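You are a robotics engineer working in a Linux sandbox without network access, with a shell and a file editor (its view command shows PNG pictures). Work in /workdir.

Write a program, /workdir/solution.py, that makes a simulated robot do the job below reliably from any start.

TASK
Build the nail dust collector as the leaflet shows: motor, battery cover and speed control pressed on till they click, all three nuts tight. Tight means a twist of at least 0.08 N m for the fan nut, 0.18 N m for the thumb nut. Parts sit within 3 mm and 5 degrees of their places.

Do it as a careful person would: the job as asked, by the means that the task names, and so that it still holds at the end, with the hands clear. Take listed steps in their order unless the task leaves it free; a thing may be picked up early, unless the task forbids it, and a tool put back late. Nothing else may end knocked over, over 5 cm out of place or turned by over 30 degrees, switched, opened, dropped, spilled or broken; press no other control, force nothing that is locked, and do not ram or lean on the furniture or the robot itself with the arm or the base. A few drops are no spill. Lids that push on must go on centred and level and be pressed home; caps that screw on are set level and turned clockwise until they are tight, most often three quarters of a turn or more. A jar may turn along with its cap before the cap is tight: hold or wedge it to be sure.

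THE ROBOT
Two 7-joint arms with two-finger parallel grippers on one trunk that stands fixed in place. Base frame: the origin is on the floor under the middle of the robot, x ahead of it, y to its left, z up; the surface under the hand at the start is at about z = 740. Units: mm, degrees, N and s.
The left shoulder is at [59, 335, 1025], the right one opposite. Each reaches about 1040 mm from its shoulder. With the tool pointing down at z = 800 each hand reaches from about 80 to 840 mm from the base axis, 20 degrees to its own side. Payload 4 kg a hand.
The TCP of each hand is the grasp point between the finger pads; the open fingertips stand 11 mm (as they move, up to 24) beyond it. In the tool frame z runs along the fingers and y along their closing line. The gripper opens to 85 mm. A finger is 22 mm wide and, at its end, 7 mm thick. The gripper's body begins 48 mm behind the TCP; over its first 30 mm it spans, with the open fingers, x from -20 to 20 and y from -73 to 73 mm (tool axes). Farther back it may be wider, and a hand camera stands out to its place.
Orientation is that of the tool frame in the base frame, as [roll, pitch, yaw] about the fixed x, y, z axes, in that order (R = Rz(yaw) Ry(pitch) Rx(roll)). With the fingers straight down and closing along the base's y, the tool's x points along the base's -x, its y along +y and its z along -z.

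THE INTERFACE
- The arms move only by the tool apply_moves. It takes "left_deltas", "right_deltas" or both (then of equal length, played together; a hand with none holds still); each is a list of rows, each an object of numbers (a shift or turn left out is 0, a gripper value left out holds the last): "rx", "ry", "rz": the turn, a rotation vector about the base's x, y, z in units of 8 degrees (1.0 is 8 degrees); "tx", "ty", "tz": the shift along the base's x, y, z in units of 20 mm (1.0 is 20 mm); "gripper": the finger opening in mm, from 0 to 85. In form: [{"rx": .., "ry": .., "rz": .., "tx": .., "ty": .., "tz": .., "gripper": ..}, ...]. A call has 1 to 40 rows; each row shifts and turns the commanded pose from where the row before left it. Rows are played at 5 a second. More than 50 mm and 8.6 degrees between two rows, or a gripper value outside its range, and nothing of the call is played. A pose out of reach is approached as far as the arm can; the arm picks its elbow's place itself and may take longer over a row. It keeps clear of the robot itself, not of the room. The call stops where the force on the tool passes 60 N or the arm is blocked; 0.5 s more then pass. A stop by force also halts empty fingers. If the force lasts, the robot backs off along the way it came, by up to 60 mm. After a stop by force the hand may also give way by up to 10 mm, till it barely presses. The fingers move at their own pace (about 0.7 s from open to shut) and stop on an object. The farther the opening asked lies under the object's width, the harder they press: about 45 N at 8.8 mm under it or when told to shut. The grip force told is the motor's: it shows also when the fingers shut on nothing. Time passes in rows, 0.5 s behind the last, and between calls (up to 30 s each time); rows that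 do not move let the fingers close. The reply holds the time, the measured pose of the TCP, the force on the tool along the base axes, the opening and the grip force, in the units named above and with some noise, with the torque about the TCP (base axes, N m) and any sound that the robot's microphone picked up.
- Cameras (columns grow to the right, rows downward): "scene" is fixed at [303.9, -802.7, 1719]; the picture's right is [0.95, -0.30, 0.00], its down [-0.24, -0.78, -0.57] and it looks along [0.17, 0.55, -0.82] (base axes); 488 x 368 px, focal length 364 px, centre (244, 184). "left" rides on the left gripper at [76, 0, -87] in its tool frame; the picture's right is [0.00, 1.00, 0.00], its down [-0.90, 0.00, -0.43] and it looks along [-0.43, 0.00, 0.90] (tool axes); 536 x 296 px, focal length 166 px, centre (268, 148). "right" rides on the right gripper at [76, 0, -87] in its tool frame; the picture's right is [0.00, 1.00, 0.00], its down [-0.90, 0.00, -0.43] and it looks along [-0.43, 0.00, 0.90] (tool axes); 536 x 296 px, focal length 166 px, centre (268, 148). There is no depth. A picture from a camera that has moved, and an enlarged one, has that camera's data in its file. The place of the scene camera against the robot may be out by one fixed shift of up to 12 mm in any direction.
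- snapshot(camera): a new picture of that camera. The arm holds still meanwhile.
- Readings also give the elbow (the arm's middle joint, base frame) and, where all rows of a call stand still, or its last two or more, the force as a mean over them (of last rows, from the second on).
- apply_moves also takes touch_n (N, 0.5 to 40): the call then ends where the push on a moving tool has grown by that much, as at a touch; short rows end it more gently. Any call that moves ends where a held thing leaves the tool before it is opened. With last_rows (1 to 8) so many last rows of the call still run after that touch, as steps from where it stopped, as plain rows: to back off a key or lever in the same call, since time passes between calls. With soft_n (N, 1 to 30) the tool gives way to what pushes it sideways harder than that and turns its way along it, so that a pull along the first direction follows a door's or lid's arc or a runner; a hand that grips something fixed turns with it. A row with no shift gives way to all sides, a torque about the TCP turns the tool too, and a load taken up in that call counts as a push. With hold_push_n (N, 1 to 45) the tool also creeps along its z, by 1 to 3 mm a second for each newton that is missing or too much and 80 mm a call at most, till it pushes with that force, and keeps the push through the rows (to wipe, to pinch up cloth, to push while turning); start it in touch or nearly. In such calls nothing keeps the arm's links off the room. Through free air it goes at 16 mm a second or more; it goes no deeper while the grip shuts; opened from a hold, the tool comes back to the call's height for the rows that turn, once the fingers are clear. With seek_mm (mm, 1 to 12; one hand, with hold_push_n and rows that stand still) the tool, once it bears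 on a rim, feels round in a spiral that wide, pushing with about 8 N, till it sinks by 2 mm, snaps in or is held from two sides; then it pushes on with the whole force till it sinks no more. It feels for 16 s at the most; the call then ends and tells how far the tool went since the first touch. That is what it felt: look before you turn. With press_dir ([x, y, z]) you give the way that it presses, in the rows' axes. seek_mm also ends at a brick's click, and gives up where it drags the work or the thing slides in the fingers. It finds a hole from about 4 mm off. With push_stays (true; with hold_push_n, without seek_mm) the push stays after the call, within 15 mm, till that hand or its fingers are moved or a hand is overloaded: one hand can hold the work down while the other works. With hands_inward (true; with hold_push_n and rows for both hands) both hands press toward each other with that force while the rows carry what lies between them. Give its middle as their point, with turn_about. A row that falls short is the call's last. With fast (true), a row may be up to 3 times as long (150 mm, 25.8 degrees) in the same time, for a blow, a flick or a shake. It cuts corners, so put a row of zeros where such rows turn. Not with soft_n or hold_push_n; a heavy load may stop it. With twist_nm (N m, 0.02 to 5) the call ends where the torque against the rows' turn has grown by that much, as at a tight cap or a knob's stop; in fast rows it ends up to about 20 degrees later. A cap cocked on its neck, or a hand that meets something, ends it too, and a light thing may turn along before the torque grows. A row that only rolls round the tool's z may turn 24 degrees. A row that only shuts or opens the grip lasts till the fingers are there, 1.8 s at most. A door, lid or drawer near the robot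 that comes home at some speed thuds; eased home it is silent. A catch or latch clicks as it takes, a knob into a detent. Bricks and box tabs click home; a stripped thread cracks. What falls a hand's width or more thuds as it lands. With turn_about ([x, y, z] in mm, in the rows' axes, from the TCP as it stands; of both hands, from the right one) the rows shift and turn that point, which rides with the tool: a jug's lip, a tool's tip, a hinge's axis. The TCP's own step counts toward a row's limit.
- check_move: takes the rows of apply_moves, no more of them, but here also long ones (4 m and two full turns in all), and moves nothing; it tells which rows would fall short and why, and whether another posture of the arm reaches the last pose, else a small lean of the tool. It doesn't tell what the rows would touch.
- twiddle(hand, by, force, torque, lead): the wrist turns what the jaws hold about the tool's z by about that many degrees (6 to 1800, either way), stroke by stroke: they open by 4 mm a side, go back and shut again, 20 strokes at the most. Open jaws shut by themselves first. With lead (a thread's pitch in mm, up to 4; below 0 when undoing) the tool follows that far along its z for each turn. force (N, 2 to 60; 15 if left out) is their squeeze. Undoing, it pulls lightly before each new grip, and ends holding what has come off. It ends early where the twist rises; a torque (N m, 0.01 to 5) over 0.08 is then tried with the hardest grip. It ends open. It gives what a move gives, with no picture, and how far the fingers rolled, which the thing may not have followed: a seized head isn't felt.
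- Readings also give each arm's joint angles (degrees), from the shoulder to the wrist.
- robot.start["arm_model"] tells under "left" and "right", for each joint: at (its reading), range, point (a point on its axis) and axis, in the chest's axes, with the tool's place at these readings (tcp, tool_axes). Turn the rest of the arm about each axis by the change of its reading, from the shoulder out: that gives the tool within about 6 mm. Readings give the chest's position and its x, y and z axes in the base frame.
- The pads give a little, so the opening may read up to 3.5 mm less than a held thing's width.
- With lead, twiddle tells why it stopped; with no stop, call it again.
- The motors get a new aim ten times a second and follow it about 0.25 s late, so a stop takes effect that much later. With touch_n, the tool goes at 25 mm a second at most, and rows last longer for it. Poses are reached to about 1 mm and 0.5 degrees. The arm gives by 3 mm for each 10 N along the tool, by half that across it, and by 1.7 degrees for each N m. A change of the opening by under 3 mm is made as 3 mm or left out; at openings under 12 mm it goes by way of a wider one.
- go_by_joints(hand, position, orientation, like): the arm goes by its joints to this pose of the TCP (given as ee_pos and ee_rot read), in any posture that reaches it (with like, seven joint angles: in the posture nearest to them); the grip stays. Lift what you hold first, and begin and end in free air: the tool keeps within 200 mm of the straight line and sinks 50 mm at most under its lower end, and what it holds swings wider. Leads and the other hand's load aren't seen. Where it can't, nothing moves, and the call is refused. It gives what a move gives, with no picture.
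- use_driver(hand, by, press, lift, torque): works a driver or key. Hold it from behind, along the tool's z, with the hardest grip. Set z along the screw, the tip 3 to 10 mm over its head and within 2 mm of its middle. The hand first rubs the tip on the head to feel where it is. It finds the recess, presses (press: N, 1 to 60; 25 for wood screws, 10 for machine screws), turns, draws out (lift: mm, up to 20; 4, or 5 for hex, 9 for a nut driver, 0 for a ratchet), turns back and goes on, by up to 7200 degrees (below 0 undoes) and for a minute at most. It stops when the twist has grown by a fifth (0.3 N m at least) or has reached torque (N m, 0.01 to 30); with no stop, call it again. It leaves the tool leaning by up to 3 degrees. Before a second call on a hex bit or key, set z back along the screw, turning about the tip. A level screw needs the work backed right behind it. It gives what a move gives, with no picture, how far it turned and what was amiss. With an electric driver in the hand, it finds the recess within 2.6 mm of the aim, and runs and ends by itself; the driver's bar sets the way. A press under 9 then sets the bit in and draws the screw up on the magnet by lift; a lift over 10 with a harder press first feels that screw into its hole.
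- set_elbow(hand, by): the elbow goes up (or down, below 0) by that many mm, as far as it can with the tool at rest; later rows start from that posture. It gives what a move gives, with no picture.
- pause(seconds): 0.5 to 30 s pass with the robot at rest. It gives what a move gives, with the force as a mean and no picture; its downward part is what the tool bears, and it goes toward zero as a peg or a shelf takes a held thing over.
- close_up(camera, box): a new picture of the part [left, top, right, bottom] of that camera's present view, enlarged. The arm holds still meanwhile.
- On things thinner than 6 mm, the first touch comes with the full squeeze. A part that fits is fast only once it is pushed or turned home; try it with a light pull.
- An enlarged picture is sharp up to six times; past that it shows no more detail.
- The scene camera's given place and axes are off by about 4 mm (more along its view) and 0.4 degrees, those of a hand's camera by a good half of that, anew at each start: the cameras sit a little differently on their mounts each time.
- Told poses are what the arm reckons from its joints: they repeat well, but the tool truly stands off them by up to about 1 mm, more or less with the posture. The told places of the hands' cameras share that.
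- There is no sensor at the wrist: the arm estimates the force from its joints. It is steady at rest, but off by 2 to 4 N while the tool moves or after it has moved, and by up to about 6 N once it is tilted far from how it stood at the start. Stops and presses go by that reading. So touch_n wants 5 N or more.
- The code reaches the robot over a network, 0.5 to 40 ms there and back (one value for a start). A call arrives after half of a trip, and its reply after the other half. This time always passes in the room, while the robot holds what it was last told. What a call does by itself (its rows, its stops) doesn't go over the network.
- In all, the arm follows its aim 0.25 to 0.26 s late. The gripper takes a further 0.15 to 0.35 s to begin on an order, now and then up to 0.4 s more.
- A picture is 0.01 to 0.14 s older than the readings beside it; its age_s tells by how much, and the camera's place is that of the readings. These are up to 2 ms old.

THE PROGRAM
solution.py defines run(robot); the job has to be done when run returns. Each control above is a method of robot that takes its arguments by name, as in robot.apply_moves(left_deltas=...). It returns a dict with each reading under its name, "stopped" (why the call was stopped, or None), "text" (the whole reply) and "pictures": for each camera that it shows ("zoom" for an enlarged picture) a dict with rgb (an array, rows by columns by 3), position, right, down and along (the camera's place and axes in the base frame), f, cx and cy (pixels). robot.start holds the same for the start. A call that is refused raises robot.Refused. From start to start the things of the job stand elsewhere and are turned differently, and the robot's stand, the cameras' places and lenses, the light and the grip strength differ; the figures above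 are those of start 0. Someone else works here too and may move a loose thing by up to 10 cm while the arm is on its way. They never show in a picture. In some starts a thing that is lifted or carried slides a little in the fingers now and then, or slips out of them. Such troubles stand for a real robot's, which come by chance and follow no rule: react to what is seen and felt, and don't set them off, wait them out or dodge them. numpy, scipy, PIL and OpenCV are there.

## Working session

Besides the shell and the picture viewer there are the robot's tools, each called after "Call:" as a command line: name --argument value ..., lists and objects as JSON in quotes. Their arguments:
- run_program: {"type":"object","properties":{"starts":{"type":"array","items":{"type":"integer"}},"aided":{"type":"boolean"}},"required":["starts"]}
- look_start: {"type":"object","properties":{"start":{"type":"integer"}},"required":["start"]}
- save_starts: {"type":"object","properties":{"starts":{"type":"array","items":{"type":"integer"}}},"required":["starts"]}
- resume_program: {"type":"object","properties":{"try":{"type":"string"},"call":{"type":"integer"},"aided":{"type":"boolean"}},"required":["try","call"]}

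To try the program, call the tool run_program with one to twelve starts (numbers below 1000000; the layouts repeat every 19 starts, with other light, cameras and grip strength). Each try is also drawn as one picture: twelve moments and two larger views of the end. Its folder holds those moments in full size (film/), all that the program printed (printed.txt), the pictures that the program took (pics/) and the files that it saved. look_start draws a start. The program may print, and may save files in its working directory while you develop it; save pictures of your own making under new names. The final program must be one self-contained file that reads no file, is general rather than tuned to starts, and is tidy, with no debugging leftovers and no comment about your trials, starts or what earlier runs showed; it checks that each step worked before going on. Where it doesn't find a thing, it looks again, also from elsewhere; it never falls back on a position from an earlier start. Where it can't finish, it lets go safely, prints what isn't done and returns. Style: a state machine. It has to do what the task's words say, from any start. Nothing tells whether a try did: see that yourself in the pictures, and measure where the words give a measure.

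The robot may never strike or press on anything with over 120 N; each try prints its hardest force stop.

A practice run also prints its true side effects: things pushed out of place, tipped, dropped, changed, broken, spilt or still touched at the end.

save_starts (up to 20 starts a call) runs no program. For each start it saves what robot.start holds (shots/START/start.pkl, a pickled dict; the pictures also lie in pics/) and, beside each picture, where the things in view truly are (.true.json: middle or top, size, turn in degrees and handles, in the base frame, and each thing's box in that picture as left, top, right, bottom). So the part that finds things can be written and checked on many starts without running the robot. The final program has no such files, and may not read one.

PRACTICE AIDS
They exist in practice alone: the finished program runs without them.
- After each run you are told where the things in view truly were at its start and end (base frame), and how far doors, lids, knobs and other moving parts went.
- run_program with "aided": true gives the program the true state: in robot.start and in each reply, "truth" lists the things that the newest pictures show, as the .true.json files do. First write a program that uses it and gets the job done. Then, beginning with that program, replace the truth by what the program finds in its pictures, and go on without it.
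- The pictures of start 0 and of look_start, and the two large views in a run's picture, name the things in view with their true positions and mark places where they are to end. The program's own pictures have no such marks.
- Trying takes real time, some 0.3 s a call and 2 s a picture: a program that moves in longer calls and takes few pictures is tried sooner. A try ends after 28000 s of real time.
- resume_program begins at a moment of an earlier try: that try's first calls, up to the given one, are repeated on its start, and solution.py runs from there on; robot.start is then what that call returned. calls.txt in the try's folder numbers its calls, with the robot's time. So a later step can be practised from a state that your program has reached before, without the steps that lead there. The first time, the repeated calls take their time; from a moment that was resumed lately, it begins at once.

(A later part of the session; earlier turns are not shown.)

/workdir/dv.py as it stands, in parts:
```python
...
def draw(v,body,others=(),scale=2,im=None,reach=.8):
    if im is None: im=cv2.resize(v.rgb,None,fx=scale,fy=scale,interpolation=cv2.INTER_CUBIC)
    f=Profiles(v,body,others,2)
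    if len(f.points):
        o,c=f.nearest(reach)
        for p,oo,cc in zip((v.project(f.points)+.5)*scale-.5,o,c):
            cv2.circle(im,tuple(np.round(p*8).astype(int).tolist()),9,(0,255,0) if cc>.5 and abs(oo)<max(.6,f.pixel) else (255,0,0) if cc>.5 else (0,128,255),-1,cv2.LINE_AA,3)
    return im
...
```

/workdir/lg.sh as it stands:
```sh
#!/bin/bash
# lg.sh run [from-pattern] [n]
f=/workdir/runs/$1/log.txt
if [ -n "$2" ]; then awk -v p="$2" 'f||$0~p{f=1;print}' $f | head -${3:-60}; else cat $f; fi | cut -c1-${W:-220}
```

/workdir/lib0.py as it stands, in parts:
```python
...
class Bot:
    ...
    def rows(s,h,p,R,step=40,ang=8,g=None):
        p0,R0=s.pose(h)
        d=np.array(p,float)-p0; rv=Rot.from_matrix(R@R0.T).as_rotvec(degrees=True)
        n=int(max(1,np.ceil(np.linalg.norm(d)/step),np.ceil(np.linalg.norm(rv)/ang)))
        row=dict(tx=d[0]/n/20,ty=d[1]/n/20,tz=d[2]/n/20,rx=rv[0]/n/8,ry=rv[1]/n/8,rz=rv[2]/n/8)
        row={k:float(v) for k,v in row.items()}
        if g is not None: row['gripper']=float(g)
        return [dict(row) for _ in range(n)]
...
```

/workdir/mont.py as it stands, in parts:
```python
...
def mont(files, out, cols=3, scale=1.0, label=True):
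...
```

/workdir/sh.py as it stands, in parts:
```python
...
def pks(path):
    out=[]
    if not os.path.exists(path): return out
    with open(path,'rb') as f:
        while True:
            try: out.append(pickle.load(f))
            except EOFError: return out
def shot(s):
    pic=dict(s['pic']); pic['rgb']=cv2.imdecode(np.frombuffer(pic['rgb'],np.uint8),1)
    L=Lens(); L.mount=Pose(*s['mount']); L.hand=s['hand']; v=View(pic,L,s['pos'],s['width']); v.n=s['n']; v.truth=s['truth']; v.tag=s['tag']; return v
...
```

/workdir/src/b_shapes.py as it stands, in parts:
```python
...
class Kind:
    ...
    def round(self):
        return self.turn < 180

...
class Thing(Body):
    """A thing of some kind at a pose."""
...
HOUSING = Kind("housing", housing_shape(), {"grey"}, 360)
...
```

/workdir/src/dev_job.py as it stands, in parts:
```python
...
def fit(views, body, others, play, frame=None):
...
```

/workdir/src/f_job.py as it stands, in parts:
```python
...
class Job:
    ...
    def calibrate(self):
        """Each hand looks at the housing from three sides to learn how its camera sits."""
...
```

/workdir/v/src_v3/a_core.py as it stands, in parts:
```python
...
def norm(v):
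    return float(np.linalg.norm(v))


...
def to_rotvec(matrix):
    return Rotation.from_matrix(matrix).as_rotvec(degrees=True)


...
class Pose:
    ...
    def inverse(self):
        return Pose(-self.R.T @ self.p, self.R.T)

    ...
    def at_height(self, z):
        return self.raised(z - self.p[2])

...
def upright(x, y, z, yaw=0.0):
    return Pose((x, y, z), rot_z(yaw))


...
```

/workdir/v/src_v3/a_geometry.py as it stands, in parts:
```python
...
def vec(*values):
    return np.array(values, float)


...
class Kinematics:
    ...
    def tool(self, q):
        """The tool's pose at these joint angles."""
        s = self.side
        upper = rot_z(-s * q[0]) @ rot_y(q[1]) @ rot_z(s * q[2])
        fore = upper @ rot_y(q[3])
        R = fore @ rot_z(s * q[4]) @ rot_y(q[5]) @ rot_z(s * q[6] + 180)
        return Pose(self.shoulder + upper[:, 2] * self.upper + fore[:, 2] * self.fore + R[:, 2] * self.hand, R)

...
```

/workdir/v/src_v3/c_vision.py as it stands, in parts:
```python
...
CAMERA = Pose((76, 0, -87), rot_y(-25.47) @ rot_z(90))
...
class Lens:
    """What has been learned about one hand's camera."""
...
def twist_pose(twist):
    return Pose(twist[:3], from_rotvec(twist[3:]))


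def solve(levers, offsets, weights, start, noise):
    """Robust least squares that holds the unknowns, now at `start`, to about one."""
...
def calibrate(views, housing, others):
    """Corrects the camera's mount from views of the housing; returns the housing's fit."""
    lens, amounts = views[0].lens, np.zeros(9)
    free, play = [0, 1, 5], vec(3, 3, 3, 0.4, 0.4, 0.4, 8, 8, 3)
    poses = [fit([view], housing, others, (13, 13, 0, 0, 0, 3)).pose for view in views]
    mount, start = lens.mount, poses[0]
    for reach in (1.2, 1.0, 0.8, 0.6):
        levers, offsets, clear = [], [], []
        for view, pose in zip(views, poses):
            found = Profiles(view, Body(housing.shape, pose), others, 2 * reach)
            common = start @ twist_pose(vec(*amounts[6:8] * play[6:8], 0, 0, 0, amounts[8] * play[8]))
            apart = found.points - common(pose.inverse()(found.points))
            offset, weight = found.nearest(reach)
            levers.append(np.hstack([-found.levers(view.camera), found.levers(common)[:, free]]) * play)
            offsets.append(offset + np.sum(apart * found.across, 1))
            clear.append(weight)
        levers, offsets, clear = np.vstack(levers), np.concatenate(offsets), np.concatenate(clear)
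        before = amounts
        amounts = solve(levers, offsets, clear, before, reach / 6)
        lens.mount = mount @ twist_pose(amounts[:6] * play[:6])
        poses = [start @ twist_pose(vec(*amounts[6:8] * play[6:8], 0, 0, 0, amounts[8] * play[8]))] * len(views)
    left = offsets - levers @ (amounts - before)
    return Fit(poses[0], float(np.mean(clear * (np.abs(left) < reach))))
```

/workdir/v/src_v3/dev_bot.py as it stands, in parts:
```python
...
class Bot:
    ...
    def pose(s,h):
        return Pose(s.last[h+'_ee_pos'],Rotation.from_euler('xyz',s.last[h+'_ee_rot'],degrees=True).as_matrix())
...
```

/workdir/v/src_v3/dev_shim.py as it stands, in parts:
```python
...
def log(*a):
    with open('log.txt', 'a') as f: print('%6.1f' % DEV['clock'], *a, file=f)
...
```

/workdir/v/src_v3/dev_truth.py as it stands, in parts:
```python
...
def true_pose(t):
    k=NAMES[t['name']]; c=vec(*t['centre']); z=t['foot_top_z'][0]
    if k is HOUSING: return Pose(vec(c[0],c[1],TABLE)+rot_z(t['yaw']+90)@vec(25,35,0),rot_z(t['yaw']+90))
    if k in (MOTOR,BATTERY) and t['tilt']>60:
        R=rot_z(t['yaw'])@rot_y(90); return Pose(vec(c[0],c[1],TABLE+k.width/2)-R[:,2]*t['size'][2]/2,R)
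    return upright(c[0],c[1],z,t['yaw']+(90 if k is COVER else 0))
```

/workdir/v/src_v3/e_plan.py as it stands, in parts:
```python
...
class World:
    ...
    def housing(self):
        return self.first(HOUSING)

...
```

```bash
cd /workdir; grep -h "CALIB" runs/028_start*/log.txt | grep sup | awk '{print $4}' | tr '\n' ' '; echo; grep "CALIB sup" runs/028_start27/log.txt | head -4; grep -B14 -m1 "ran into" runs/028_start28/log.txt | cut -c1-210; echo; grep -B8 -m2 "ran into" runs/028_start33/log.txt | cut -c1-210
```

```text
0.81 0.77 0.75 0.82 0.78 0.75 0.27 0.29 0.30 0.30 0.25 0.32 0.26 0.30 0.32 0.32 0.30 0.26 0.31 0.81 0.80 0.80 0.77 0.81 0.76 0.82 0.83 0.77 0.71 0.74 0.80 0.79 0.73 0.76 0.79 
  70.8   CALIB sup 0.27 [543.9  81.7 740. ] yaw -0.15 mount [2.63, 1.75, -0.11] [0.09, -0.29, -0.17]
 131.6   CALIB sup 0.29 [544.4  81.6 740. ] yaw -0.21 mount [2.24, 2.27, -0.68] [0.13, -0.24, -0.15]
 191.5   CALIB sup 0.30 [544.3  81.7 740. ] yaw -0.19 mount [2.46, 1.91, -0.47] [0.1, -0.31, -0.18]
 251.7   CALIB sup 0.30 [544.6  81.4 740. ] yaw -0.25 mount [2.13, 1.74, -0.65] [0.05, -0.28, -0.17]
 399.4    #220 l apply 1r d(-0.6 0.6 -2.5 rz0)  -> [ 541.1 -115.5  807.6] yaw 100.8 ln 0.3 F [-0.4 -0.7  4.3] Mz -0.06 w 26.1/40   heard: pop 
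 407.3    #221 l apply 36r d(0.0 0.0 -0.8 rz-288) {'twist_nm': 0.28} -> [ 540.9 -115.6  806.7] yaw 172.8 ln 0.3 F [1.9 0.8 6.2] Mz 0.04 w 26.1/40   
 408.0    #222 l apply 1r d(0.5 -0.4 2.0 rz0)  -> [ 540.9 -115.8  806.8] yaw 172.9 ln 0.1 F [1.4 0.5 3.6] Mz 0.00 w 26.1/40   
 409.4    #223 l apply 2r d(0.0 0.0 0.0 rz0) g33  -> [ 540.9 -115.8  806.7] yaw 172.9 ln 0.1 F [0.3 1.4 2.6] Mz 0.11 w 32.7/0   
 414.6    #224 l apply 12r d(0.0 0.0 0.0 rz288)  -> [ 541.3 -116.   806.4] yaw 101.2 ln 0.3 F [-0.7  0.7  0.8] Mz 0.03 w 32.7/0   
 415.4    #225 l apply 1r d(0.1 -0.1 0.5 rz0)  -> [ 541.  -115.7  807.6] yaw 101.0 ln 0.3 F [-0.6  0.9  0.5] Mz -0.01 w 32.7/0   
 416.9    #226 l apply 2r d(0.0 0.0 0.0 rz0) g15  -> [ 540.9 -115.8  807.8] yaw 101.0 ln 0.3 F [-0.6  0.7  1.1] Mz -0.02 w 25.2/40   
 418.8    #227 l apply 7r d(0.0 0.0 0.0 rz0) {'hold_push_n': 20, 'press_dir': [-0.22979577251639435, 0.21307118936381836, -0.9496286491027328]} -> [ 540.7 -115.5  807.6] yaw 100.9 ln 1.2 F [ 1.1 -1.2 19.6] Mz 0
 420.7    #228 l apply 7r d(0.0 0.0 0.0 rz0) {'hold_push_n': 28, 'press_dir': [-0.2298230773014987, 0.21304173756094827, -0.9496286491027328]} -> [ 540.4 -115.2  805.1] yaw 100.8 ln 1.6 F [ 1.7 -1.7 27.9] Mz -0
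 422.6    #229 l apply 7r d(0.0 0.0 0.0 rz0) {'hold_push_n': 36, 'press_dir': [-0.22982830212770006, 0.2130361010355222, -0.9496286491027328]} -> [ 540.2 -115.   805. ] yaw 100.8 ln 2.0 F [ 1.3 -0.9 37. ] Mz -0
 424.5    #230 l apply 7r d(0.0 0.0 0.0 rz0) {'hold_push_n': 45, 'press_dir': [-0.22983178902726586, 0.21303233922539777, -0.9496286491027328]} -> [ 540.1 -114.8  804.9] yaw 100.8 ln 2.4 F [ 3.2 -2.3 46.3] Mz -
 425.2    #231 l apply 1r d(-0.4 0.3 -1.5 rz0)  -> [ 540.1 -114.8  804.9] yaw 100.8 ln 2.4 F [ 2.9 -2.  47.6] Mz -0.03 w 24.0/36   
 426.3    #232 l apply 3r d(0.0 0.0 0.0 rz0)  -> [ 540.1 -114.8  804.9] yaw 100.8 ln 2.4 F [ 2.9 -2.  47.7] Mz -0.01 w 24.0/36   
 427.5    #233 l apply 1r d(-0.4 0.3 -1.5 rz0)  -> [ 539.9 -114.8  806.2] yaw 100.8 ln 2.4 F [-0.5  2.2  2.7] Mz -0.04 w 24.0/36  STOP:stopped in row 1 (left hand): the arm was blocked (hand on something o 
 427.5 !! TROUBLE Trouble the hand ran into something

 347.3    #198 r apply 2r d(0.0 0.0 0.0 rz0) g33  -> [640.6  34.5 813.2] yaw -111.9 ln 0.1 F [ 0.3 -0.9 -0.1] Mz -0.12 w 33.3/0   
 352.5    #199 r apply 12r d(0.0 0.0 0.0 rz288)  -> [640.9  33.8 813.6] yaw 176.3 ln 0.1 F [0.5 0.8 0.5] Mz 0.02 w 33.3/0   
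 353.3    #200 r apply 1r d(-0.1 -0.0 -0.2 rz0)  -> [640.9  34.  813.8] yaw 176.1 ln 0.1 F [0.5 1.2 0.5] Mz 0.01 w 33.3/0   
 354.6    #201 r apply 2r d(0.0 0.0 0.0 rz0) g15  -> [641.   34.1 813.1] yaw 176.1 ln 0.1 F [0.4 0.4 1.2] Mz 0.00 w 25.5/44   
 356.5    #202 r apply 7r d(0.0 0.0 0.0 rz0) {'hold_push_n': 20, 'press_dir': [-0.2655765248117457, -0.1663566598373351, -0.9496286491027328]} -> [640.1  33.5 812.8] yaw 175.9 ln 1.0 F [ 0.4  1.  19.9] Mz 0.01 
 358.9    #203 r apply 7r d(0.0 0.0 0.0 rz0) {'hold_push_n': 28, 'press_dir': [-0.26558398776087655, -0.16634474517804637, -0.9496286491027328]} -> [638.5  33.3 807.2] yaw 175.8 ln 1.3 F [ 1.8  0.5 26.2] Mz 0.0
 360.9    #204 r apply 7r d(0.0 0.0 0.0 rz0) {'hold_push_n': 36, 'press_dir': [-0.26541832630704276, -0.16660894592934308, -0.9496286491027328]} -> [638.7  33.5 805.9] yaw 175.7 ln 2.0 F [ 4.3  2.1 36.3] Mz 0.0
 363.3    #205 r apply 7r d(0.0 0.0 0.0 rz0) {'hold_push_n': 45, 'press_dir': [-0.26540295183762963, -0.16663343589805565, -0.9496286491027328]} -> [638.4  33.7 805.6] yaw 175.7 ln 2.3 F [-1.3 -1.6  1.2] Mz -0.
 363.3 !! TROUBLE Trouble the hand ran into something
--
 496.0    #263 r apply 2r d(0.0 0.0 0.0 rz0) g33  -> [641.6  33.9 806.4] yaw -112.4 ln 0.2 F [-1.5  1.5  0.1] Mz -0.02 w 32.9/0   
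 501.5    #264 r apply 12r d(0.0 0.0 0.0 rz288)  -> [641.4  33.7 806.6] yaw 175.9 ln 0.1 F [-0.8  0.1  1.5] Mz -0.10 w 32.9/0   
 502.2    #265 r apply 1r d(0.1 0.1 0.4 rz0)  -> [641.3  33.7 806.9] yaw 175.8 ln 0.2 F [-1.2  0.1  1. ] Mz -0.07 w 32.9/0   
 503.6    #266 r apply 2r d(0.0 0.0 0.0 rz0) g15  -> [642.1  34.3 807.4] yaw 175.8 ln 0.2 F [-0.7 -1.3  1.3] Mz -0.02 w 25.2/45   
 505.5    #267 r apply 7r d(0.0 0.0 0.0 rz0) {'hold_push_n': 20, 'press_dir': [-0.26567687294624803, -0.1661963537049528, -0.9496286491027328]} -> [641.4  33.6 807. ] yaw 175.7 ln 0.9 F [ 3.5 -0.5 20.3] Mz 0.06
 507.4    #268 r apply 7r d(0.0 0.0 0.0 rz0) {'hold_push_n': 28, 'press_dir': [-0.2657307125203577, -0.1661102562358556, -0.9496286491027328]} -> [640.8  33.4 805.1] yaw 175.6 ln 1.5 F [ 4.   0.7 28.4] Mz 0.05 
 509.3    #269 r apply 7r d(0.0 0.0 0.0 rz0) {'hold_push_n': 36, 'press_dir': [-0.26569471624532653, -0.16616782649668985, -0.9496286491027328]} -> [640.5  33.3 805.1] yaw 175.5 ln 1.8 F [ 4.8  1.8 36.3] Mz 0.0
 511.7    #270 r apply 7r d(0.0 0.0 0.0 rz0) {'hold_push_n': 45, 'press_dir': [-0.26567668918764054, -0.16619664745599552, -0.9496286491027328]} -> [640.2  33.3 805.1] yaw 175.5 ln 2.1 F [-1.4 -0.7  3.9] Mz 0.0
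 511.7 !! TROUBLE Trouble the hand ran into something
```

```bash
cd /workdir && for d in runs/028_start* runs/026_start*; do echo -n "$d: "; awk '/== /{st=$3" "$4} /heard: /{if ($0~/pop|snap/){s=$0; sub(/.*heard: /,"",s); if (st ~ /SCREW|TAMP 0|RELEASE 0|INSERT [012]|RELEASE [12]|TAMP [12]/) printf "[%s %s %s] ", st, $2, s}}' $d/log.txt | cut -c1-330; echo; done | grep -v '^$'
```

```text
runs/028_start19: [TAMP 0 #175 snap ] [SCREW 2 #245 pop ] [SCREW 2 #247 snap ] 
runs/028_start22: [TAMP 0 #128 snap ] [SCREW 2 #207 pop ] [SCREW 2 #209 snap ] [SCREW 2 #242 pop ] [SCREW 2 #244 snap ] 
runs/028_start23: [TAMP 0 #132 snap ] [SCREW 2 #195 pop ] [SCREW 2 #197 snap ] [SCREW 2 #244 pop ] [SCREW 2 #251 snap ] [SCREW 2 #254 pop ] [SCREW 2 #256 snap ] 
runs/028_start27: 
runs/028_start28: [TAMP 0 #113 snap ] [INSERT 2 #174 pop ] [SCREW 2 #178 snap ] [SCREW 2 #183 pop ] [SCREW 2 #185 snap ] [SCREW 2 #190 pop ] [SCREW 2 #192 snap ] [SCREW 2 #204 pop ] [SCREW 2 #211 snap ] [SCREW 2 #220 pop ] 
runs/028_start31: [TAMP 0 #103 snap ] [SCREW 2 #166 pop ] [SCREW 2 #168 snap ] 
runs/028_start32: [TAMP 0 #148 snap ] [SCREW 2 #217 pop ] [SCREW 2 #220 snap ] [SCREW 2 #225 pop ] [SCREW 2 #227 snap ] [SCREW 2 #232 pop ] [SCREW 2 #234 snap ] [SCREW 2 #239 pop ] [SCREW 2 #247 snap ] [SCREW 2 #249 pop ] [SCREW 2 #250 snap ] [SCREW 2 #264 pop ] [SCREW 2 #273 snap ] [SCREW 2 #282 pop ] [SCREW 2 #294 snap ] 
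runs/028_start33: [TAMP 0 #104 snap ] [INSERT 2 #194 pop ] [SCREW 2 #219 pop ] [SCREW 2 #221 snap ] [SCREW 2 #226 pop ] [SCREW 2 #228 snap ] [SCREW 2 #261 pop ] [SCREW 2 #294 snap ] [SCREW 2 #307 pop ] [SCREW 2 #453 snap ] 
runs/028_start34: [TAMP 0 #104 snap ] [INSERT 2 #165 pop ] [SCREW 2 #169 snap ] [SCREW 2 #174 pop ] [SCREW 2 #176 snap ] 
runs/028_start35: [TAMP 0 #104 snap ] [INSERT 2 #166 pop ] [SCREW 2 #170 snap ] 
runs/028_start36: [TAMP 0 #146 snap ] [SCREW 2 #215 pop ] [SCREW 2 #218 snap ] [SCREW 2 #223 pop ] [SCREW 2 #225 snap ] [SCREW 2 #244 pop ] [SCREW 2 #246 snap ] [SCREW 2 #251 pop ] [SCREW 2 #260 snap ] 
runs/028_start37: [TAMP 0 #113 snap ] [INSERT 2 #174 pop ] [SCREW 2 #178 snap ] 
runs/026_start1: [TAMP 0 #118 snap ] [SCREW 2 #181 pop ] [SCREW 2 #183 snap ] 
runs/026_start10: [TAMP 0 #109 snap ] [SCREW 2 #215 pop ] [SCREW 2 #223 snap ] [SCREW 2 #233 pop ] [SCREW 2 #244 snap ] 
runs/026_start11: [TAMP 0 #128 snap ] [SCREW 2 #190 pop ] [SCREW 2 #193 snap ] [SCREW 2 #240 pop ] [SCREW 2 #249 snap ] 
runs/026_start2: [TAMP 0 #105 snap ] [SCREW 2 #182 pop ] [SCREW 2 #184 snap ] 
runs/026_start4: [TAMP 0 #100 snap ] [SCREW 2 #170 pop ] [SCREW 2 #172 snap ] [SCREW 2 #205 pop ] [SCREW 2 #207 snap ] 
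runs/026_start5: [TAMP 0 #136 snap ] [SCREW 2 #246 pop ] [SCREW 2 #248 snap ] [SCREW 2 #274 pop ] [SCREW 2 #276 snap ] 
runs/026_start6: [TAMP 0 #104 snap ] [INSERT 2 #165 pop ] [SCREW 2 #169 snap ] 
runs/026_start7: [TAMP 0 #103 snap ] [INSERT 2 #164 pop ] [SCREW 2 #168 snap ] 
```

```bash
cd /workdir && W=260 ./lg.sh 028_start33 "== INSERT 2" 22 | sed "s/'press_dir': \[[^]]*\]//" | cut -c1-200; echo; W=260 ./lg.sh 028_start33 "== TAMP 0" 10 | sed "s/'press_dir': \[[^]]*\]//" | cut -c1-200
```

```text
 331.5 == INSERT 2 fan nut
 335.0    #189 r apply 14r d(1.3 -0.1 -66.0 rz-0) {'touch_n': 10} -> [640.3  33.9 831. ] yaw 175.9 ln 0.1 F [ 0.1 -1.1  1.1] Mz 0.01 w 25.5/46   
 336.1    #190 r apply 3r d(0.0 0.0 0.0 rz0)  -> [640.3  34.1 831.6] yaw 175.9 ln 0.1 F [ 0.2 -1.1  1.4] Mz 0.02 w 25.5/46   
 336.1   FIT inhand fan nut v38 sup 0.96 seen 0.62 d [0.06, 0.06, 0.04] [-0.0, -0.2, -0.0] at [639.9  34.2 806.7] yaw 145.9 | truth-fit [0.1, -0.2, -0.2] tilt 0 yaw -131.0 z [807.0, 818.0]
 336.1   FIT inhand fan nut v38 sup 0.96 seen 0.62 d [0.13, 0.03, 0.03] [-0.0, -0.4, -0.0] at [639.9  34.2 806.7] yaw 145.9 | truth-fit [0.1, -0.2, -0.2] tilt 0 yaw -131.0 z [807.0, 818.0]
 336.1   SLIDE fan nut False [0.06, 0.06, 0.04] [-0.0, -0.2, -0.0]
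 337.2    #192 r apply 2r d(0.1 0.0 -8.0 rz0) {'touch_n': 10} -> [640.3  34.2 823.2] yaw 175.9 ln 0.1 F [-0.4  0.3  0.8] Mz 0.08 w 25.5/46   
 337.9    #193 r apply 1r d(0.1 -0.0 -4.0 rz0) {'touch_n': 10} -> [640.2  34.4 818.8] yaw 175.9 ln 0.1 F [-1.2  0.1  2.2] Mz -0.01 w 25.5/46   
 339.2    #194 r apply 8r d(0.0 0.0 -18.5 rz0) {'touch_n': 7} -> [640.6  34.2 813.9] yaw 175.9 ln 0.2 F [ 0.5  1.1 -0.5] Mz 0.02 w 25.5/45  STOP:stopped in row 4 (right hand): the force on the tool ch
 339.2 == SCREW 2 fan nut
 339.9    #195 r apply 1r d(-0.7 -0.4 -2.5 rz0)  -> [640.5  34.1 813.6] yaw 175.9 ln 0.3 F [0.6 2.6 3.6] Mz 0.03 w 25.5/46   
 345.2    #196 r apply 12r d(0.0 0.0 -0.8 rz-288) {'twist_nm': 0.45} -> [640.6  34.3 813.3] yaw -112.0 ln 0.2 F [0.5 1.  2.3] Mz -0.14 w 25.5/46   
 346.0    #197 r apply 1r d(0.8 0.5 2.7 rz0)  -> [640.7  34.4 813.3] yaw -111.9 ln 0.2 F [ 0.2  0.7 -0.3] Mz -0.12 w 25.5/46   
 347.3    #198 r apply 2r d(0.0 0.0 0.0 rz0) g33  -> [640.6  34.5 813.2] yaw -111.9 ln 0.1 F [ 0.3 -0.9 -0.1] Mz -0.12 w 33.3/0   
 352.5    #199 r apply 12r d(0.0 0.0 0.0 rz288)  -> [640.9  33.8 813.6] yaw 176.3 ln 0.1 F [0.5 0.8 0.5] Mz 0.02 w 33.3/0   
 353.3    #200 r apply 1r d(-0.1 -0.0 -0.2 rz0)  -> [640.9  34.  813.8] yaw 176.1 ln 0.1 F [0.5 1.2 0.5] Mz 0.01 w 33.3/0   
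 354.6    #201 r apply 2r d(0.0 0.0 0.0 rz0) g15  -> [641.   34.1 813.1] yaw 176.1 ln 0.1 F [0.4 0.4 1.2] Mz 0.00 w 25.5/44   
 356.5    #202 r apply 7r d(0.0 0.0 0.0 rz0) {'hold_push_n': 20, } -> [640.1  33.5 812.8] yaw 175.9 ln 1.0 F [ 0.4  1.  19.9] Mz 0.01 w 25.5/44   
 358.9    #203 r apply 7r d(0.0 0.0 0.0 rz0) {'hold_push_n': 28, } -> [638.5  33.3 807.2] yaw 175.8 ln 1.3 F [ 1.8  0.5 26.2] Mz 0.07 w 24.1/48   
 360.9    #204 r apply 7r d(0.0 0.0 0.0 rz0) {'hold_push_n': 36, } -> [638.7  33.5 805.9] yaw 175.7 ln 2.0 F [ 4.3  2.1 36.3] Mz 0.03 w 24.1/48   
 363.3    #205 r apply 7r d(0.0 0.0 0.0 rz0) {'hold_push_n': 45, } -> [638.4  33.7 805.6] yaw 175.7 ln 2.3 F [-1.3 -1.6  1.2] Mz -0.04 w 24.1/48  STOP:stopped in row 7 (right hand): 
 363.3 !! TROUBLE Trouble the hand ran into something

 201.7 == TAMP 0 fan motor
 203.0    #101 l apply 2r d(0.0 0.0 0.0 rz0) g14  -> [639.5  34.1 822. ] yaw -44.8 ln 0.0 F [-0.4  0.3  1.5] Mz -0.07 w 14.4/0   
 206.9    #102 l apply 17r d(0.0 0.0 -40.2 rz0) {'touch_n': 6} -> [640.1  33.9 789.4] yaw -44.8 ln 0.0 F [-1.2  0.1  1.8] Mz -0.05 w 14.4/0  STOP:stopped in row 17 (left hand): the force on the tool c
 208.8    #103 l apply 7r d(0.0 0.0 0.0 rz0) {'hold_push_n': 20, } -> [639.1  34.1 789.1] yaw -44.8 ln 0.9 F [-0.6 -0.2 21. ] Mz -0.03 w 14.4/1   
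 210.7    #104 l apply 7r d(0.0 0.0 0.0 rz0) {'hold_push_n': 28, } -> [639.   34.2 788.1] yaw -44.8 ln 1.1 F [ 0.6 -0.7 28.4] Mz -0.05 w 14.8/1   heard: snap 
 212.7    #105 l apply 7r d(0.0 0.0 0.0 rz0) {'hold_push_n': 3, } -> [639.   34.2 788.1] yaw -44.8 ln 0.0 F [0.4 0.  3.9] Mz -0.09 w 14.4/0   
 214.6    #106 l apply 7r d(0.0 0.0 0.0 rz0) {'hold_push_n': 15, } -> [638.8  34.2 788.1] yaw -44.8 ln 0.4 F [ 1.2 -0.4 15.8] Mz -0.10 w 14.4/0   
 216.5    #107 l apply 7r d(0.0 0.0 0.0 rz0) {'hold_push_n': 3, } -> [639.   34.2 788.1] yaw -44.8 ln 0.0 F [ 1.2 -0.5  2.2] Mz -0.08 w 14.4/0   
 218.2    #108 l apply 6r d(0.0 0.0 50.8 rz0)  -> [639.2  34.  839.5] yaw -44.8 ln 0.0 F [-0.3 -0.1 -0.4] Mz -0.09 w 14.4/0   
 220.0    #109 l apply 2r d(0.0 0.0 0.0 rz0) g60  -> [639.1  34.  839.2] yaw -44.8 ln 0.0 F [-0.3  0.  -0.6] Mz -0.08 w 59.9/0   
```

```bash
cd /workdir && python3 - <<'E'
import glob,re,collections
C=collections.Counter(); rows=[]
for f in sorted(glob.glob('runs/028_start*/log.txt')+glob.glob('runs/026_start*/log.txt')):
    st=''; L=open(f).read().splitlines()
    for i,l in enumerate(L):
        if '== ' in l: st=' '.join(l.split()[2:4])
        m=re.search(r'heard: (.*)',l)
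        if m and st.endswith(' 2'):
            kind='push' if 'hold_push' in l else 'roll' if 'twist_nm' in l else 'grip'+re.search(r' g(\d+)',l).group(1) if re.search(r' g(\d+)',l) else 'touch' if 'touch_n' in l else 'down' if re.search(r'1r d\(\S+ \S+ -[12]\.',l) else 'up' if re.search(r'1r d\(\S+ \S+ [12]\.',l) else 'other'
            C[(m.group(1).strip(),kind)]+=1
            if 'pop' in l and kind!='touch': rows.append(f[5:16]+' '+kind+' '+re.search(r'F \[.*?\] Mz \S+',l).group(0))
print(sorted(C.items())); print('\n'.join(rows[:45]))
E
W=260 ./lg.sh 028_start33 "TROUBLE" 24 | sed "s/'press_dir': \[[^]]*\]//" | cut -c1-190
```

```text
[(('pop', 'down'), 6), (('pop', 'roll'), 30), (('pop', 'touch'), 7), (('pop', 'up'), 1), (('snap', 'grip31'), 1), (('snap', 'grip33'), 30), (('snap', 'other'), 2), (('snap', 'push'), 9), (('snap', 'roll'), 1)]
026_start1/ roll F [ 0.3 -0.3  3.8] Mz -0.08
026_start10 roll F [-1.1 -0.8  3.5] Mz 0.13
026_start10 roll F [-1.4 -2.   3.9] Mz 0.13
026_start11 down F [ 2.4 -1.1  2.8] Mz 0.02
026_start11 roll F [0.5 1.  3.8] Mz 0.00
026_start2/ roll F [ 0.7 -0.5  5.3] Mz 0.18
026_start4/ roll F [ 1.7 -0.7  3.6] Mz -0.15
026_start4/ roll F [ 1.2 -0.5  1.2] Mz -0.09
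026_start5/ roll F [2.2 1.4 0.5] Mz 0.17
026_start5/ roll F [3.8 0.9 0.5] Mz 0.27
028_start19 roll F [0.5 0.2 5.7] Mz 0.03
028_start22 roll F [0.  0.2 3.8] Mz -0.09
028_start22 roll F [ 2.6 -0.7 -1.4] Mz -0.04
028_start23 roll F [ 0.2 -2.4  1.1] Mz 0.14
028_start23 roll F [ 0.7 -0.6  1.1] Mz 0.03
028_start23 roll F [ 1.8 -1.9  2.9] Mz 0.17
028_start28 roll F [-1.   0.3  5. ] Mz -0.05
028_start28 roll F [-1.4  2.5  7.1] Mz 0.01
028_start28 roll F [-0.7 -0.1  5.9] Mz 0.05
028_start28 down F [-0.4 -0.7  4.3] Mz -0.06
028_start31 roll F [-0.5 -1.8  4.1] Mz 0.01
028_start32 down F [1.3 0.5 5.5] Mz -0.08
028_start32 roll F [-1.5  0.9  3.3] Mz 0.02
028_start32 roll F [0.  0.2 2.9] Mz 0.12
028_start32 roll F [0.5 0.5 1.9] Mz -0.18
028_start32 up F [ 2.1 -0.3 -0.4] Mz 0.05
028_start32 roll F [-2.3 -0.3  2.9] Mz -0.02
028_start32 down F [-2.7 -0.4  3.2] Mz -0.14
028_start33 roll F [0.2 3.3 2.2] Mz -0.08
028_start33 roll F [-1.2 -0.3  2.3] Mz -0.05
028_start33 roll F [-3.8  1.9  2.1] Mz 0.01
028_start33 down F [0.  0.9 5.3] Mz 0.00
028_start34 roll F [0.2 0.  6.4] Mz 0.08
028_start36 down F [2.9 1.  2.7] Mz 0.07
028_start36 roll F [2.  0.3 0.7] Mz 0.18
028_start36 roll F [1.6 3.8 3.9] Mz 0.07
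028_start36 roll F [1.2 3.6 4. ] Mz 0.14
 363.3 !! TROUBLE Trouble the hand ran into something
 363.3 == RECOVER 2 fan nut
 364.0    #206 r apply 1r d(0.0 0.0 0.0 rz0)  -> [638.4  33.7 805.6] yaw 175.6 ln 2.2 F [-1.2 -1.4  1.9] Mz -0.03 w 24.1/48   
 365.3    #207 r apply 2r d(0.0 0.0 0.0 rz0) g31  -> [639.5  33.9 804.5] yaw 175.6 ln 2.2 F [-0.8  0.6 -0.3] Mz 0.04 w 30.7/0   heard: snap 
 366.3    #208 r apply 2r d(0.0 0.0 0.0 rz0) g31  -> [639.5  34.  804.8] yaw 175.6 ln 2.2 F [-0.6  0.5 -0.2] Mz 0.04 w 30.7/0   
 367.7    #209 r apply 4r d(0.0 0.0 91.4 rz0)  -> [639.2  34.1 896.2] yaw 175.7 ln 2.1 F [-0.6 -2.  -1.2] Mz 0.03 w 30.7/0   
 367.7 == RESUME 2 fan nut
 369.1    #210 r apply 2r d(0.0 0.0 0.0 rz0) g37  -> [639.2  33.9 896.2] yaw 175.6 ln 2.1 F [-0.6 -2.  -0.9] Mz 0.04 w 36.6/0   
 376.3    #211 r go_by   -> [639.1  34.2 896.9] yaw 32.1 ln 0.2 F [ 0.3  0.9 -1.9] Mz 0.02 w 36.6/0 q[32 62  0 31  0 87  0]  
 379.4    #212 r apply 6r d(0.0 0.0 0.0 rz144)  -> [640.4  34.1 897.3] yaw 176.1 ln 0.1 F [-1.3  0.2 -0.5] Mz -0.09 w 36.6/0   
 380.6    #213 r apply 3r d(0.0 0.0 0.0 rz0)  -> [640.1  34.2 897.3] yaw 176.1 ln 0.1 F [-1.4  0.4 -0.5] Mz -0.09 w 36.6/0   
 380.6   FIT  housing v39 sup 0.90 seen 0.89 d [0.21, -0.15, 0.0] [0.0, 0.0, -0.1] at [640.4  34.  740. ] yaw -0.0 | truth-fit [-0.3, -0.0, -0.2] tilt 0 yaw -90.0 z [740.0, 837.0]
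 380.6   FIT  fan nut v40 sup 0.91 seen 0.84 d [0.06, 0.06, 2.46] [0.0, 0.0, -0.0] at [640.3  34.  786.7] yaw 145.9 | truth-fit [-0.3, 0.0, 0.8] tilt 0 yaw -72.0 z [787.0, 799.0]
 384.9    #216 r apply 18r d(1.0 0.0 -85.1 rz-0) {'touch_n': 10} -> [641.5  33.9 812.5] yaw 176.0 ln 0.1 F [ 0.7  1.  -1.3] Mz -0.01 w 36.6/0   
 386.4    #217 r apply 2r d(0.0 0.0 0.0 rz0) g15  -> [641.5  34.1 812.6] yaw 176.1 ln 0.1 F [ 0.8  1.2 -1.3] Mz -0.01 w 24.1/40   
 386.4 == SCREW 2 fan nut
 387.1    #218 r apply 1r d(-0.7 -0.4 -1.8 rz0)  -> [641.4  34.  812.6] yaw 176.0 ln 0.2 F [1.9 2.3 1.3] Mz -0.01 w 24.1/41   
 392.6    #219 r apply 12r d(0.0 0.0 -0.8 rz-288) {'twist_nm': 0.45} -> [641.2  35.5 811.6] yaw -112.3 ln 0.0 F [0.2 3.3 2.2] Mz -0.08 w 24.1/41   heard: pop 
 393.3    #220 r apply 1r d(0.6 0.4 2.3 rz0)  -> [641.   35.  811.6] yaw -112.3 ln 0.1 F [0.5 3.6 0. ] Mz -0.11 w 24.1/41   
 394.7    #221 r apply 2r d(0.0 0.0 0.0 rz0) g33  -> [641.6  34.3 811.6] yaw -112.2 ln 0.1 F [1.5 1.3 0. ] Mz -0.01 w 33.3/0   heard: snap 
 399.8    #222 r apply 12r d(0.0 0.0 0.0 rz288)  -> [641.5  33.  811.6] yaw 175.8 ln 0.1 F [-0.1  1.9 -1.1] Mz -0.04 w 33.3/0   
 400.5    #223 r apply 1r d(0.1 0.0 0.2 rz0)  -> [641.5  34.5 811.5] yaw 175.8 ln 0.1 F [ 1.1  0.6 -0.8] Mz -0.05 w 33.3/0   
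 402.1    #224 r apply 2r d(0.0 0.0 0.0 rz0) g15  -> [641.4  33.6 811.4] yaw 175.8 ln 0.2 F [ 0.6 -0.4  0.2] Mz -0.02 w 25.9/47   
 402.8    #225 r apply 1r d(-0.7 -0.4 -2.5 rz0)  -> [641.4  33.5 811.4] yaw 175.9 ln 0.1 F [0.8 0.4 2.5] Mz -0.03 w 25.9/47   
```

```bash
cd /workdir && grep -v "#" runs/028_start27/log.txt | head -14 | cut -c1-260; python3 sh.py 3 0.9 028_start27:4r,5r,6r 028_start28:4r,5r,6r
```

```text
   0.0 == SURVEY 0 fan motor
  33.1   DISCOVER 0.55 ['v0', 'v1', 'v2', 'v3'] NEW housing(538,87,t0|e4 t0) leaflet(739,150,t0|-) cpu 12.0
  33.1 == CALIBRATE 0 fan motor
  70.8   CALIB sup 0.27 [543.9  81.7 740. ] yaw -0.15 mount [2.63, 1.75, -0.11] [0.09, -0.29, -0.17]
  70.8 !! TROUBLE Trouble the housing looked different from different sides
  70.8 == RECOVER 0 fan motor
  70.8 == PLAN 0 fan motor
  70.8 == SURVEY 0 fan motor
 100.0   DISCOVER 0.55 ['v7', 'v8', 'v9', 'v10'] NEW housing(537,87,t0|e4 t0) cpu 5.9
 100.0 == CALIBRATE 0 fan motor
 131.6   CALIB sup 0.29 [544.4  81.6 740. ] yaw -0.21 mount [2.24, 2.27, -0.68] [0.13, -0.24, -0.15]
 131.6 !! TROUBLE Trouble the housing looked different from different sides
 131.6 == RECOVER 0 fan motor
 131.6 == PLAN 0 fan motor
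```

View /workdir/v/a.png

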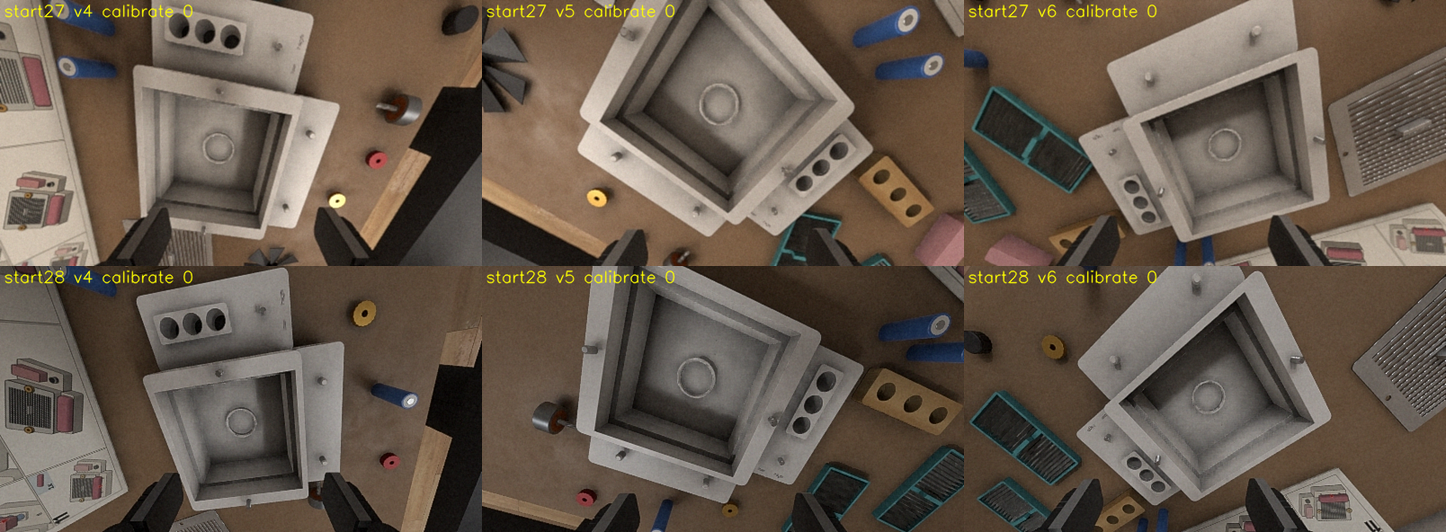

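```bash
cd /workdir && cat > t_cal2.py <<'E'
from sh import *
run=sys.argv[1]; S=pks(f'runs/{run}/shots.pks'); ns=[int(x) for x in sys.argv[2].split(',')]
V=[shot(S[n]) for n in ns]; L=Lens()
for v in V: v.lens=L
T=[t for t in V[0].truth if t['name']=='collector housing'][0]; H=Thing(HOUSING,true_pose(T)); print(H.pose.p,H.pose.yaw)
for v in V:
    f=fit([v],H,[],(13,13,0,0,0,3)); print('yaw',round(v.tool.yaw),'lean',round(180-v.tool.tilt),f.pose.p-H.pose.p,round(f.pose.yaw,2),round(f.support,2), 'f',v.f, v.centre)
    f=fit([v],Thing(HOUSING,f.pose),[],(2,2,4,1,1,1)); print('    6dof',f.pose.p-H.pose.p,to_rotvec(f.pose.R),round(f.support,2))
f=calibrate(V,H,[]); d=CAMERA.inverse()@L.mount; print(f.support,f.pose.p-H.pose.p,d.p,to_rotvec(d.R))
mont([draw(v,Thing(HOUSING,f.pose),[],1) for v in V],'v/a.png',3,1)
E
python3 t_cal2.py 028_start27 4,5,6; python3 t_cal2.py 028_start27 11,12,13; grep "calibrate\|go_by" runs/028_start27/log.txt | sed -n 1,14p | cut -c1-170
```

```text
[540.  84. 740.] 0.0
yaw -80 lean 0 [ 5.28 -3.35  0.  ] -0.43 0.57 f 218.0 [269.7 193.5]
    6dof [ 1.89 -2.89  6.2 ] [-0.07 -0.31 -0.05] 0.84
yaw 40 lean 0 [-0.93 -0.3   0.  ] 0.35 0.5 f 241.1 [271.9 214. ]
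    6dof [1.79 2.69 5.7 ] [-0.19  0.24  0.15] 0.8
yaw 160 lean 0 [-3.77 -1.91  0.  ] -0.01 0.5 f 226.5 [255.4 201. ]
    6dof [-3.02  0.45  5.79] [-0.37  0.09 -0.01] 0.85
0.2715624818546741 [ 3.84 -2.33  0.  ] [ 2.97  1.72 -0.15] [ 0.09 -0.35 -0.21]
[540.  84. 740.] 0.0
yaw -80 lean 0 [ 5.47 -3.45  0.  ] -0.45 0.57 f 217.6 [269.  193.1]
    6dof [ 2.   -3.    6.11] [-0.07 -0.33 -0.08] 0.84
yaw 40 lean 0 [-0.95 -0.34  0.  ] 0.51 0.49 f 241.0 [271.1 214. ]
    6dof [1.91 2.78 5.64] [-0.19  0.23  0.15] 0.79
yaw 160 lean 0 [-3.9 -1.8  0. ] 0.0 0.49 f 226.6 [255.3 201.2]
    6dof [-3.2   0.59  5.81] [-0.37  0.12 -0.06] 0.85
0.3018485169725717 [ 4.41 -2.42  0.  ] [ 2.67  2.21 -0.62] [ 0.12 -0.34 -0.21]
   3.9    #1 r go_by   -> [ 338.6 -236.3 1003.1] yaw 90.1 ln 0.4 F [ 0.2  1.2 -0.6] Mz -0.12 w 85.2/0 q[ 23   1   5 114   0  65  72]  
   6.8    #2 r go_by   -> [ 300.  -480.3 1000.2] yaw -0.2 ln 0.1 F [ 0.2  0.1 -0.5] Mz -0.19 w 85.2/0 q[ -4  -1  29 116   0  64  32]  
  14.2    #3 l go_by   -> [ 362.5  249.5 1069.9] yaw 0.1 ln 10.8 F [ 0.2 -0.2 -1. ] Mz 0.15 w 85.2/0 q[ 18  -7   0 109   4  67 -19]  
  18.9    #9 l go_by   -> [ 672.7  200.2 1070.3] yaw 0.2 ln 10.7 F [-1.6 -0.3 -1.3] Mz -0.02 w 85.2/0 q[ 13  37   0  50   2  82 -13]  
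  23.9    #15 l go_by   -> [ 299.8  479.6 1000.4] yaw 0.1 ln 0.1 F [ 0.2  2.5 -0.8] Mz -0.17 w 85.2/0 q[-23   0   9 116   0  64  32]  
  27.4    #16 r go_by   -> [ 671.9 -399.3 1069.3] yaw 0.0 ln 11.0 F [-0.1  0.2 -0.8] Mz 0.06 w 85.2/0 q[-7 35  0 54 -2 80  8]  
  31.9    #22 r go_by   -> [ 361.6 -400.  1070.5] yaw 0.0 ln 10.9 F [-0.4  1.1  0.1] Mz -0.15 w 85.2/0 q[-15  -8   1 110  -3  67  17]  
  50.0    #28 r go_by   -> [ 435.6 -167.7  999.8] yaw -40.0 ln 5.4 F [-0.7  0.1 -0.2] Mz 0.07 w 85.2/0 q[ 24  13   0 101   0  61 -63]  
  53.7    #29 r go_by   -> [509.6  67.1 929.7] yaw -79.8 ln 0.1 F [ 0.5 -0.6 -0.1] Mz 0.08 w 85.2/0 q[  42   45    1   60   -1   75 -121]  
  61.6    #32 r go_by   -> [500.9  42.3 930.1] yaw 39.9 ln 0.2 F [0.5 0.1 0. ] Mz 0.00 w 85.2/0 q[40 42  0 67  0 71  0]  
  69.6    #35 r go_by   -> [526.8  46.1 929.5] yaw 160.1 ln 0.1 F [ 0.2  0.2 -0.4] Mz -0.09 w 85.2/0 q[ 38  45  -2  61   2  74 120]  
  75.1    #38 r go_by   -> [ 414.  -217.4  964.8] yaw 80.5 ln 0.4 F [0.5 0.  0. ] Mz -0.01 w 85.2/0 q[ 17  14  -1 107   1  60  62]  
  77.9    #39 r go_by   -> [ 299.8 -480.1 1000.2] yaw 0.2 ln 0.3 F [ 0.2  0.8 -0.7] Mz -0.02 w 85.2/0 q[-25   0   7 116   0  64  33]  
  81.2    #40 l go_by   -> [ 362.2  249.5 1070. ] yaw 0.1 ln 11.2 F [ 0.5  2.1 -3.2] Mz -0.01 w 85.2/0 q[ 15  -7  -3 110   4  67 -19]  
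```

```bash
cd /workdir && python3 - <<'E'
p='src/c_vision.py'; s=open(p).read()
s=s.replace('''    free, play = [0, 1, 5], vec(3, 3, 3, 0.4, 0.4, 0.4, 8, 8, 3)
    poses = [fit([view], housing, others, (13, 13, 0, 0, 0, 3)).pose for view in views]
    mount, start = lens.mount, poses[0]
    for reach in (1.2, 1.0, 0.8, 0.6):
''','''    free, play = [0, 1, 5], vec(3, 3, 5, 0.4, 0.4, 0.4, 10, 10, 3)
    poses = [fit([view], housing, others, (15, 15, 12, 0, 0, 2.5)).pose for view in views]
    mount, start = lens.mount, poses[0].at_height(housing.pose.p[2])
    for reach, noise in ((1.2, 1.5), (1.5, 0.4), (1.0, 0.2), (0.8, 0.15), (0.6, 0.1)):
''').replace("solve(levers, offsets, clear, before, reach / 6)","solve(levers, offsets, clear, before, noise)")
open(p,'w').write(s)
E
cat > t_cal3.py <<'E'
from sh import *
rng=np.random.default_rng(1)
for run in sys.argv[1:]:
    S=pks(f'runs/{run}/shots.pks'); C=[s for s in S if s['tag'].startswith('calibrate')][:6]
    for k in (0,3):
        V=[shot(s) for s in C[k:k+3]]; L=Lens()
        for v in V: v.lens=L
        T=[t for t in V[0].truth if t['name']=='collector housing'][0]; H=Thing(HOUSING,true_pose(T)); out=[]
        for trial in range(3):
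            L.mount=CAMERA if trial==0 else good@twist_pose(rng.normal(size=6)*vec(4,4,7,.3,.3,.3))
            e=CAMERA.inverse()@L.mount if trial==0 else good.inverse()@L.mount
            H0=Thing(HOUSING,H.pose@upright(*rng.normal(size=2)*4,0,rng.normal()*.8)); t=time.time()
            f=calibrate(V,H0,[]); d=CAMERA.inverse()@L.mount
            if trial==0: good=L.mount; out.append('sup %.2f err %s mount %s %s %.1fs'%(f.support,(f.pose.p-H.pose.p)[:2],d.p.round(1),to_rotvec(d.R),time.time()-t))
            else: out.append('%s>%.2f/%.1f'%(e.p.round().astype(int),f.support,norm((good.inverse()@L.mount).p)))
        print(run[9:],*out)
E
python3 t_cal3.py 028_start27 028_start19 028_start22 028_start23 028_start28 028_start31 028_start33 028_start36
```

```text
27 sup 0.76 err [0.33 0.23] mount [-0.1 -0.1  7.1] [-0.07  0.18  0.09] 3.9s [-5  4  3]>0.76/0.3 [-3 -1 -3]>0.76/0.3
27 sup 0.75 err [0.35 0.28] mount [-0.1 -0.2  7.1] [-0.12  0.16  0.08] 3.2s [-11  -8  -1]>0.75/0.9 [8 3 5]>0.75/0.8
19 sup 0.81 err [-0.04 -0.05] mount [-1.4  0.9  1.5] [ 0.27 -0.07 -0.  ] 3.5s [ 0  0 -4]>0.81/0.3 [ 4 -4  6]>0.81/0.4
19 sup 0.77 err [ 0.28 -0.1 ] mount [-1.3 -2.1 -0.6] [-0.17  0.11  0.19] 5.6s [  1   3 -12]>0.77/0.3 [  4  -1 -10]>0.78/0.5
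22 sup 0.75 err [0.72 0.47] mount [ 0.2  0.5 -1.2] [-0.09  0.08  0.06] 5.1s [0 2 3]>0.75/0.2 [ -1   0 -10]>0.75/0.3
22 sup 0.82 err [0.31 0.04] mount [0.6 1.6 1.8] [ 0.06  0.02 -0.01] 3.1s [ 7  0 -5]>0.82/0.5 [ 2 -4  5]>0.82/0.2
23 sup 0.78 err [0.35 0.38] mount [ 1.  -0.4  1.5] [-0.16  0.01 -0.  ] 3.4s [-2 -1  4]>0.78/0.3 [ 0 -4 -8]>0.78/0.1
23 sup 0.75 err [0.27 0.52] mount [ 0.2  0.1 -1.2] [-0.16  0.18  0.07] 2.9s [ 3 -2 -7]>0.75/0.7 [ 0  4 -2]>0.75/0.1
28 sup 0.81 err [0.13 0.87] mount [1.7 0.2 3.4] [ 0.18  0.03 -0.02] 3.4s [0 0 1]>0.81/0.3 [ 2  1 -7]>0.81/0.6
28 sup 0.80 err [0.56 0.24] mount [-0.4  2.3  1. ] [ 0.03 -0.    0.  ] 3.4s [  4 -11   0]>0.80/0.4 [ 8 -4  3]>0.80/0.1
31 sup 0.80 err [0.39 0.08] mount [ 1.9 -0.5 -3.8] [ 0.15 -0.11 -0.09] 3.4s [-2 -1 -8]>0.80/0.1 [-1 -1 -5]>0.80/0.4
31 sup 0.77 err [0.22 0.52] mount [-0.5 -2.  -1.4] [-0.02 -0.07  0.01] 3.7s [  2   1 -10]>0.77/0.0 [-6  7 -4]>0.77/0.6
33 sup 0.82 err [0.01 0.41] mount [-0.1  1.  -4. ] [-0.02  0.2   0.1 ] 3.6s [-2 -3  1]>0.82/0.4 [ 0 -5  0]>0.82/0.6
33 sup 0.83 err [-0.37  0.34] mount [-0.  -0.3  5.2] [-0.12  0.08  0.04] 2.8s [  3   0 -12]>0.83/0.2 [ 2  1 -5]>0.83/0.2
36 sup 0.79 err [-0.28 -0.07] mount [ 1.9 -1.   4.9] [ 0.19 -0.17 -0.11] 3.7s [ 3  7 -2]>0.79/0.5 [6 0 2]>0.79/0.9
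36 sup 0.73 err [-0.43  0.46] mount [-1.4  0.3 -1.3] [ 0.01 -0.07 -0.02] 4.0s [-7  6 -1]>0.73/0.5 [-1 -2  7]>0.73/0.2
```

```bash
cd /workdir && W=250 ./lg.sh 028_start33 "== PLAN 11" 200 | grep -v "#" | grep -v "== " | head -16; grep -n "FIT  thumb nut" runs/028_start33/log.txt | head -3 | cut -c1-60
```

```text
1336.5   MOVE left thumb nut final from [615.5 156.  740. ] lean 0 > 0 w 25 cpu 0.3
1339.9   REVIEW  ['v126'] cpu 0.2
1345.8   FIT  thumb nut v127 sup 0.00 seen 0.00 d [0.0, 0.0, 0.0] [0.0, 0.0, 0.0] at [615.5 156.  740. ] yaw -0.5 | truth-fit [1.5, 1.0, 0.2] tilt 0 yaw -31.0 z [740.0, 752.0]
1345.8 !! TROUBLE Trouble the thumb nut was not where it had been seen
1354.7   REVIEW  ['v128'] LACK thumb nut cpu 0.4
1354.7   DISCOVER 0.55 ['v128'] NEW thumb nut(616,156,t0|e1 t0) cpu 0.1
1354.7   MOVE left thumb nut final from [615.9 156.3 740. ] lean 0 > 0 w 25 cpu 0.3
1362.4   REVIEW  ['v129'] cpu 0.2
1368.2   FIT  thumb nut v130 sup 0.00 seen 0.00 d [-0.0, 0.0, 0.0] [0.0, 0.0, 0.0] at [615.9 156.3 740. ] yaw -0.5 | truth-fit [1.1, 0.7, 0.2] tilt 0 yaw -31.0 z [740.0, 752.0]
1368.2 !! TROUBLE Trouble the thumb nut was not where it had been seen
1377.2   REVIEW  ['v131'] LACK thumb nut cpu 0.5
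1377.2   DISCOVER 0.55 ['v131'] NEW thumb nut(616,156,t0|e2 t0) cpu 0.1
1377.2   MOVE left thumb nut final from [615.6 156.3 740. ] lean 0 > 0 w 25 cpu 0.3
1384.9   REVIEW  ['v132'] cpu 0.2
1390.8   FIT  thumb nut v133 sup 0.00 seen 0.00 d [0.0, 0.0, 0.0] [0.0, 0.0, 0.0] at [615.6 156.3 740. ] yaw -0.5 | truth-fit [1.4, 0.7, 0.2] tilt 0 yaw -31.0 z [740.0, 752.0]
1390.8 !! TROUBLE Trouble the thumb nut was not where it had been seen
946:1345.8   FIT  thumb nut v127 sup 0.00 seen 0.00 d [0.0, 
966:1368.2   FIT  thumb nut v130 sup 0.00 seen 0.00 d [-0.0,
986:1390.8   FIT  thumb nut v133 sup 0.00 seen 0.00 d [0.0, 
```

```bash
cd /workdir && python3 sh.py 2 1 028_start33:126r,127r
```

```text
(no output)
```

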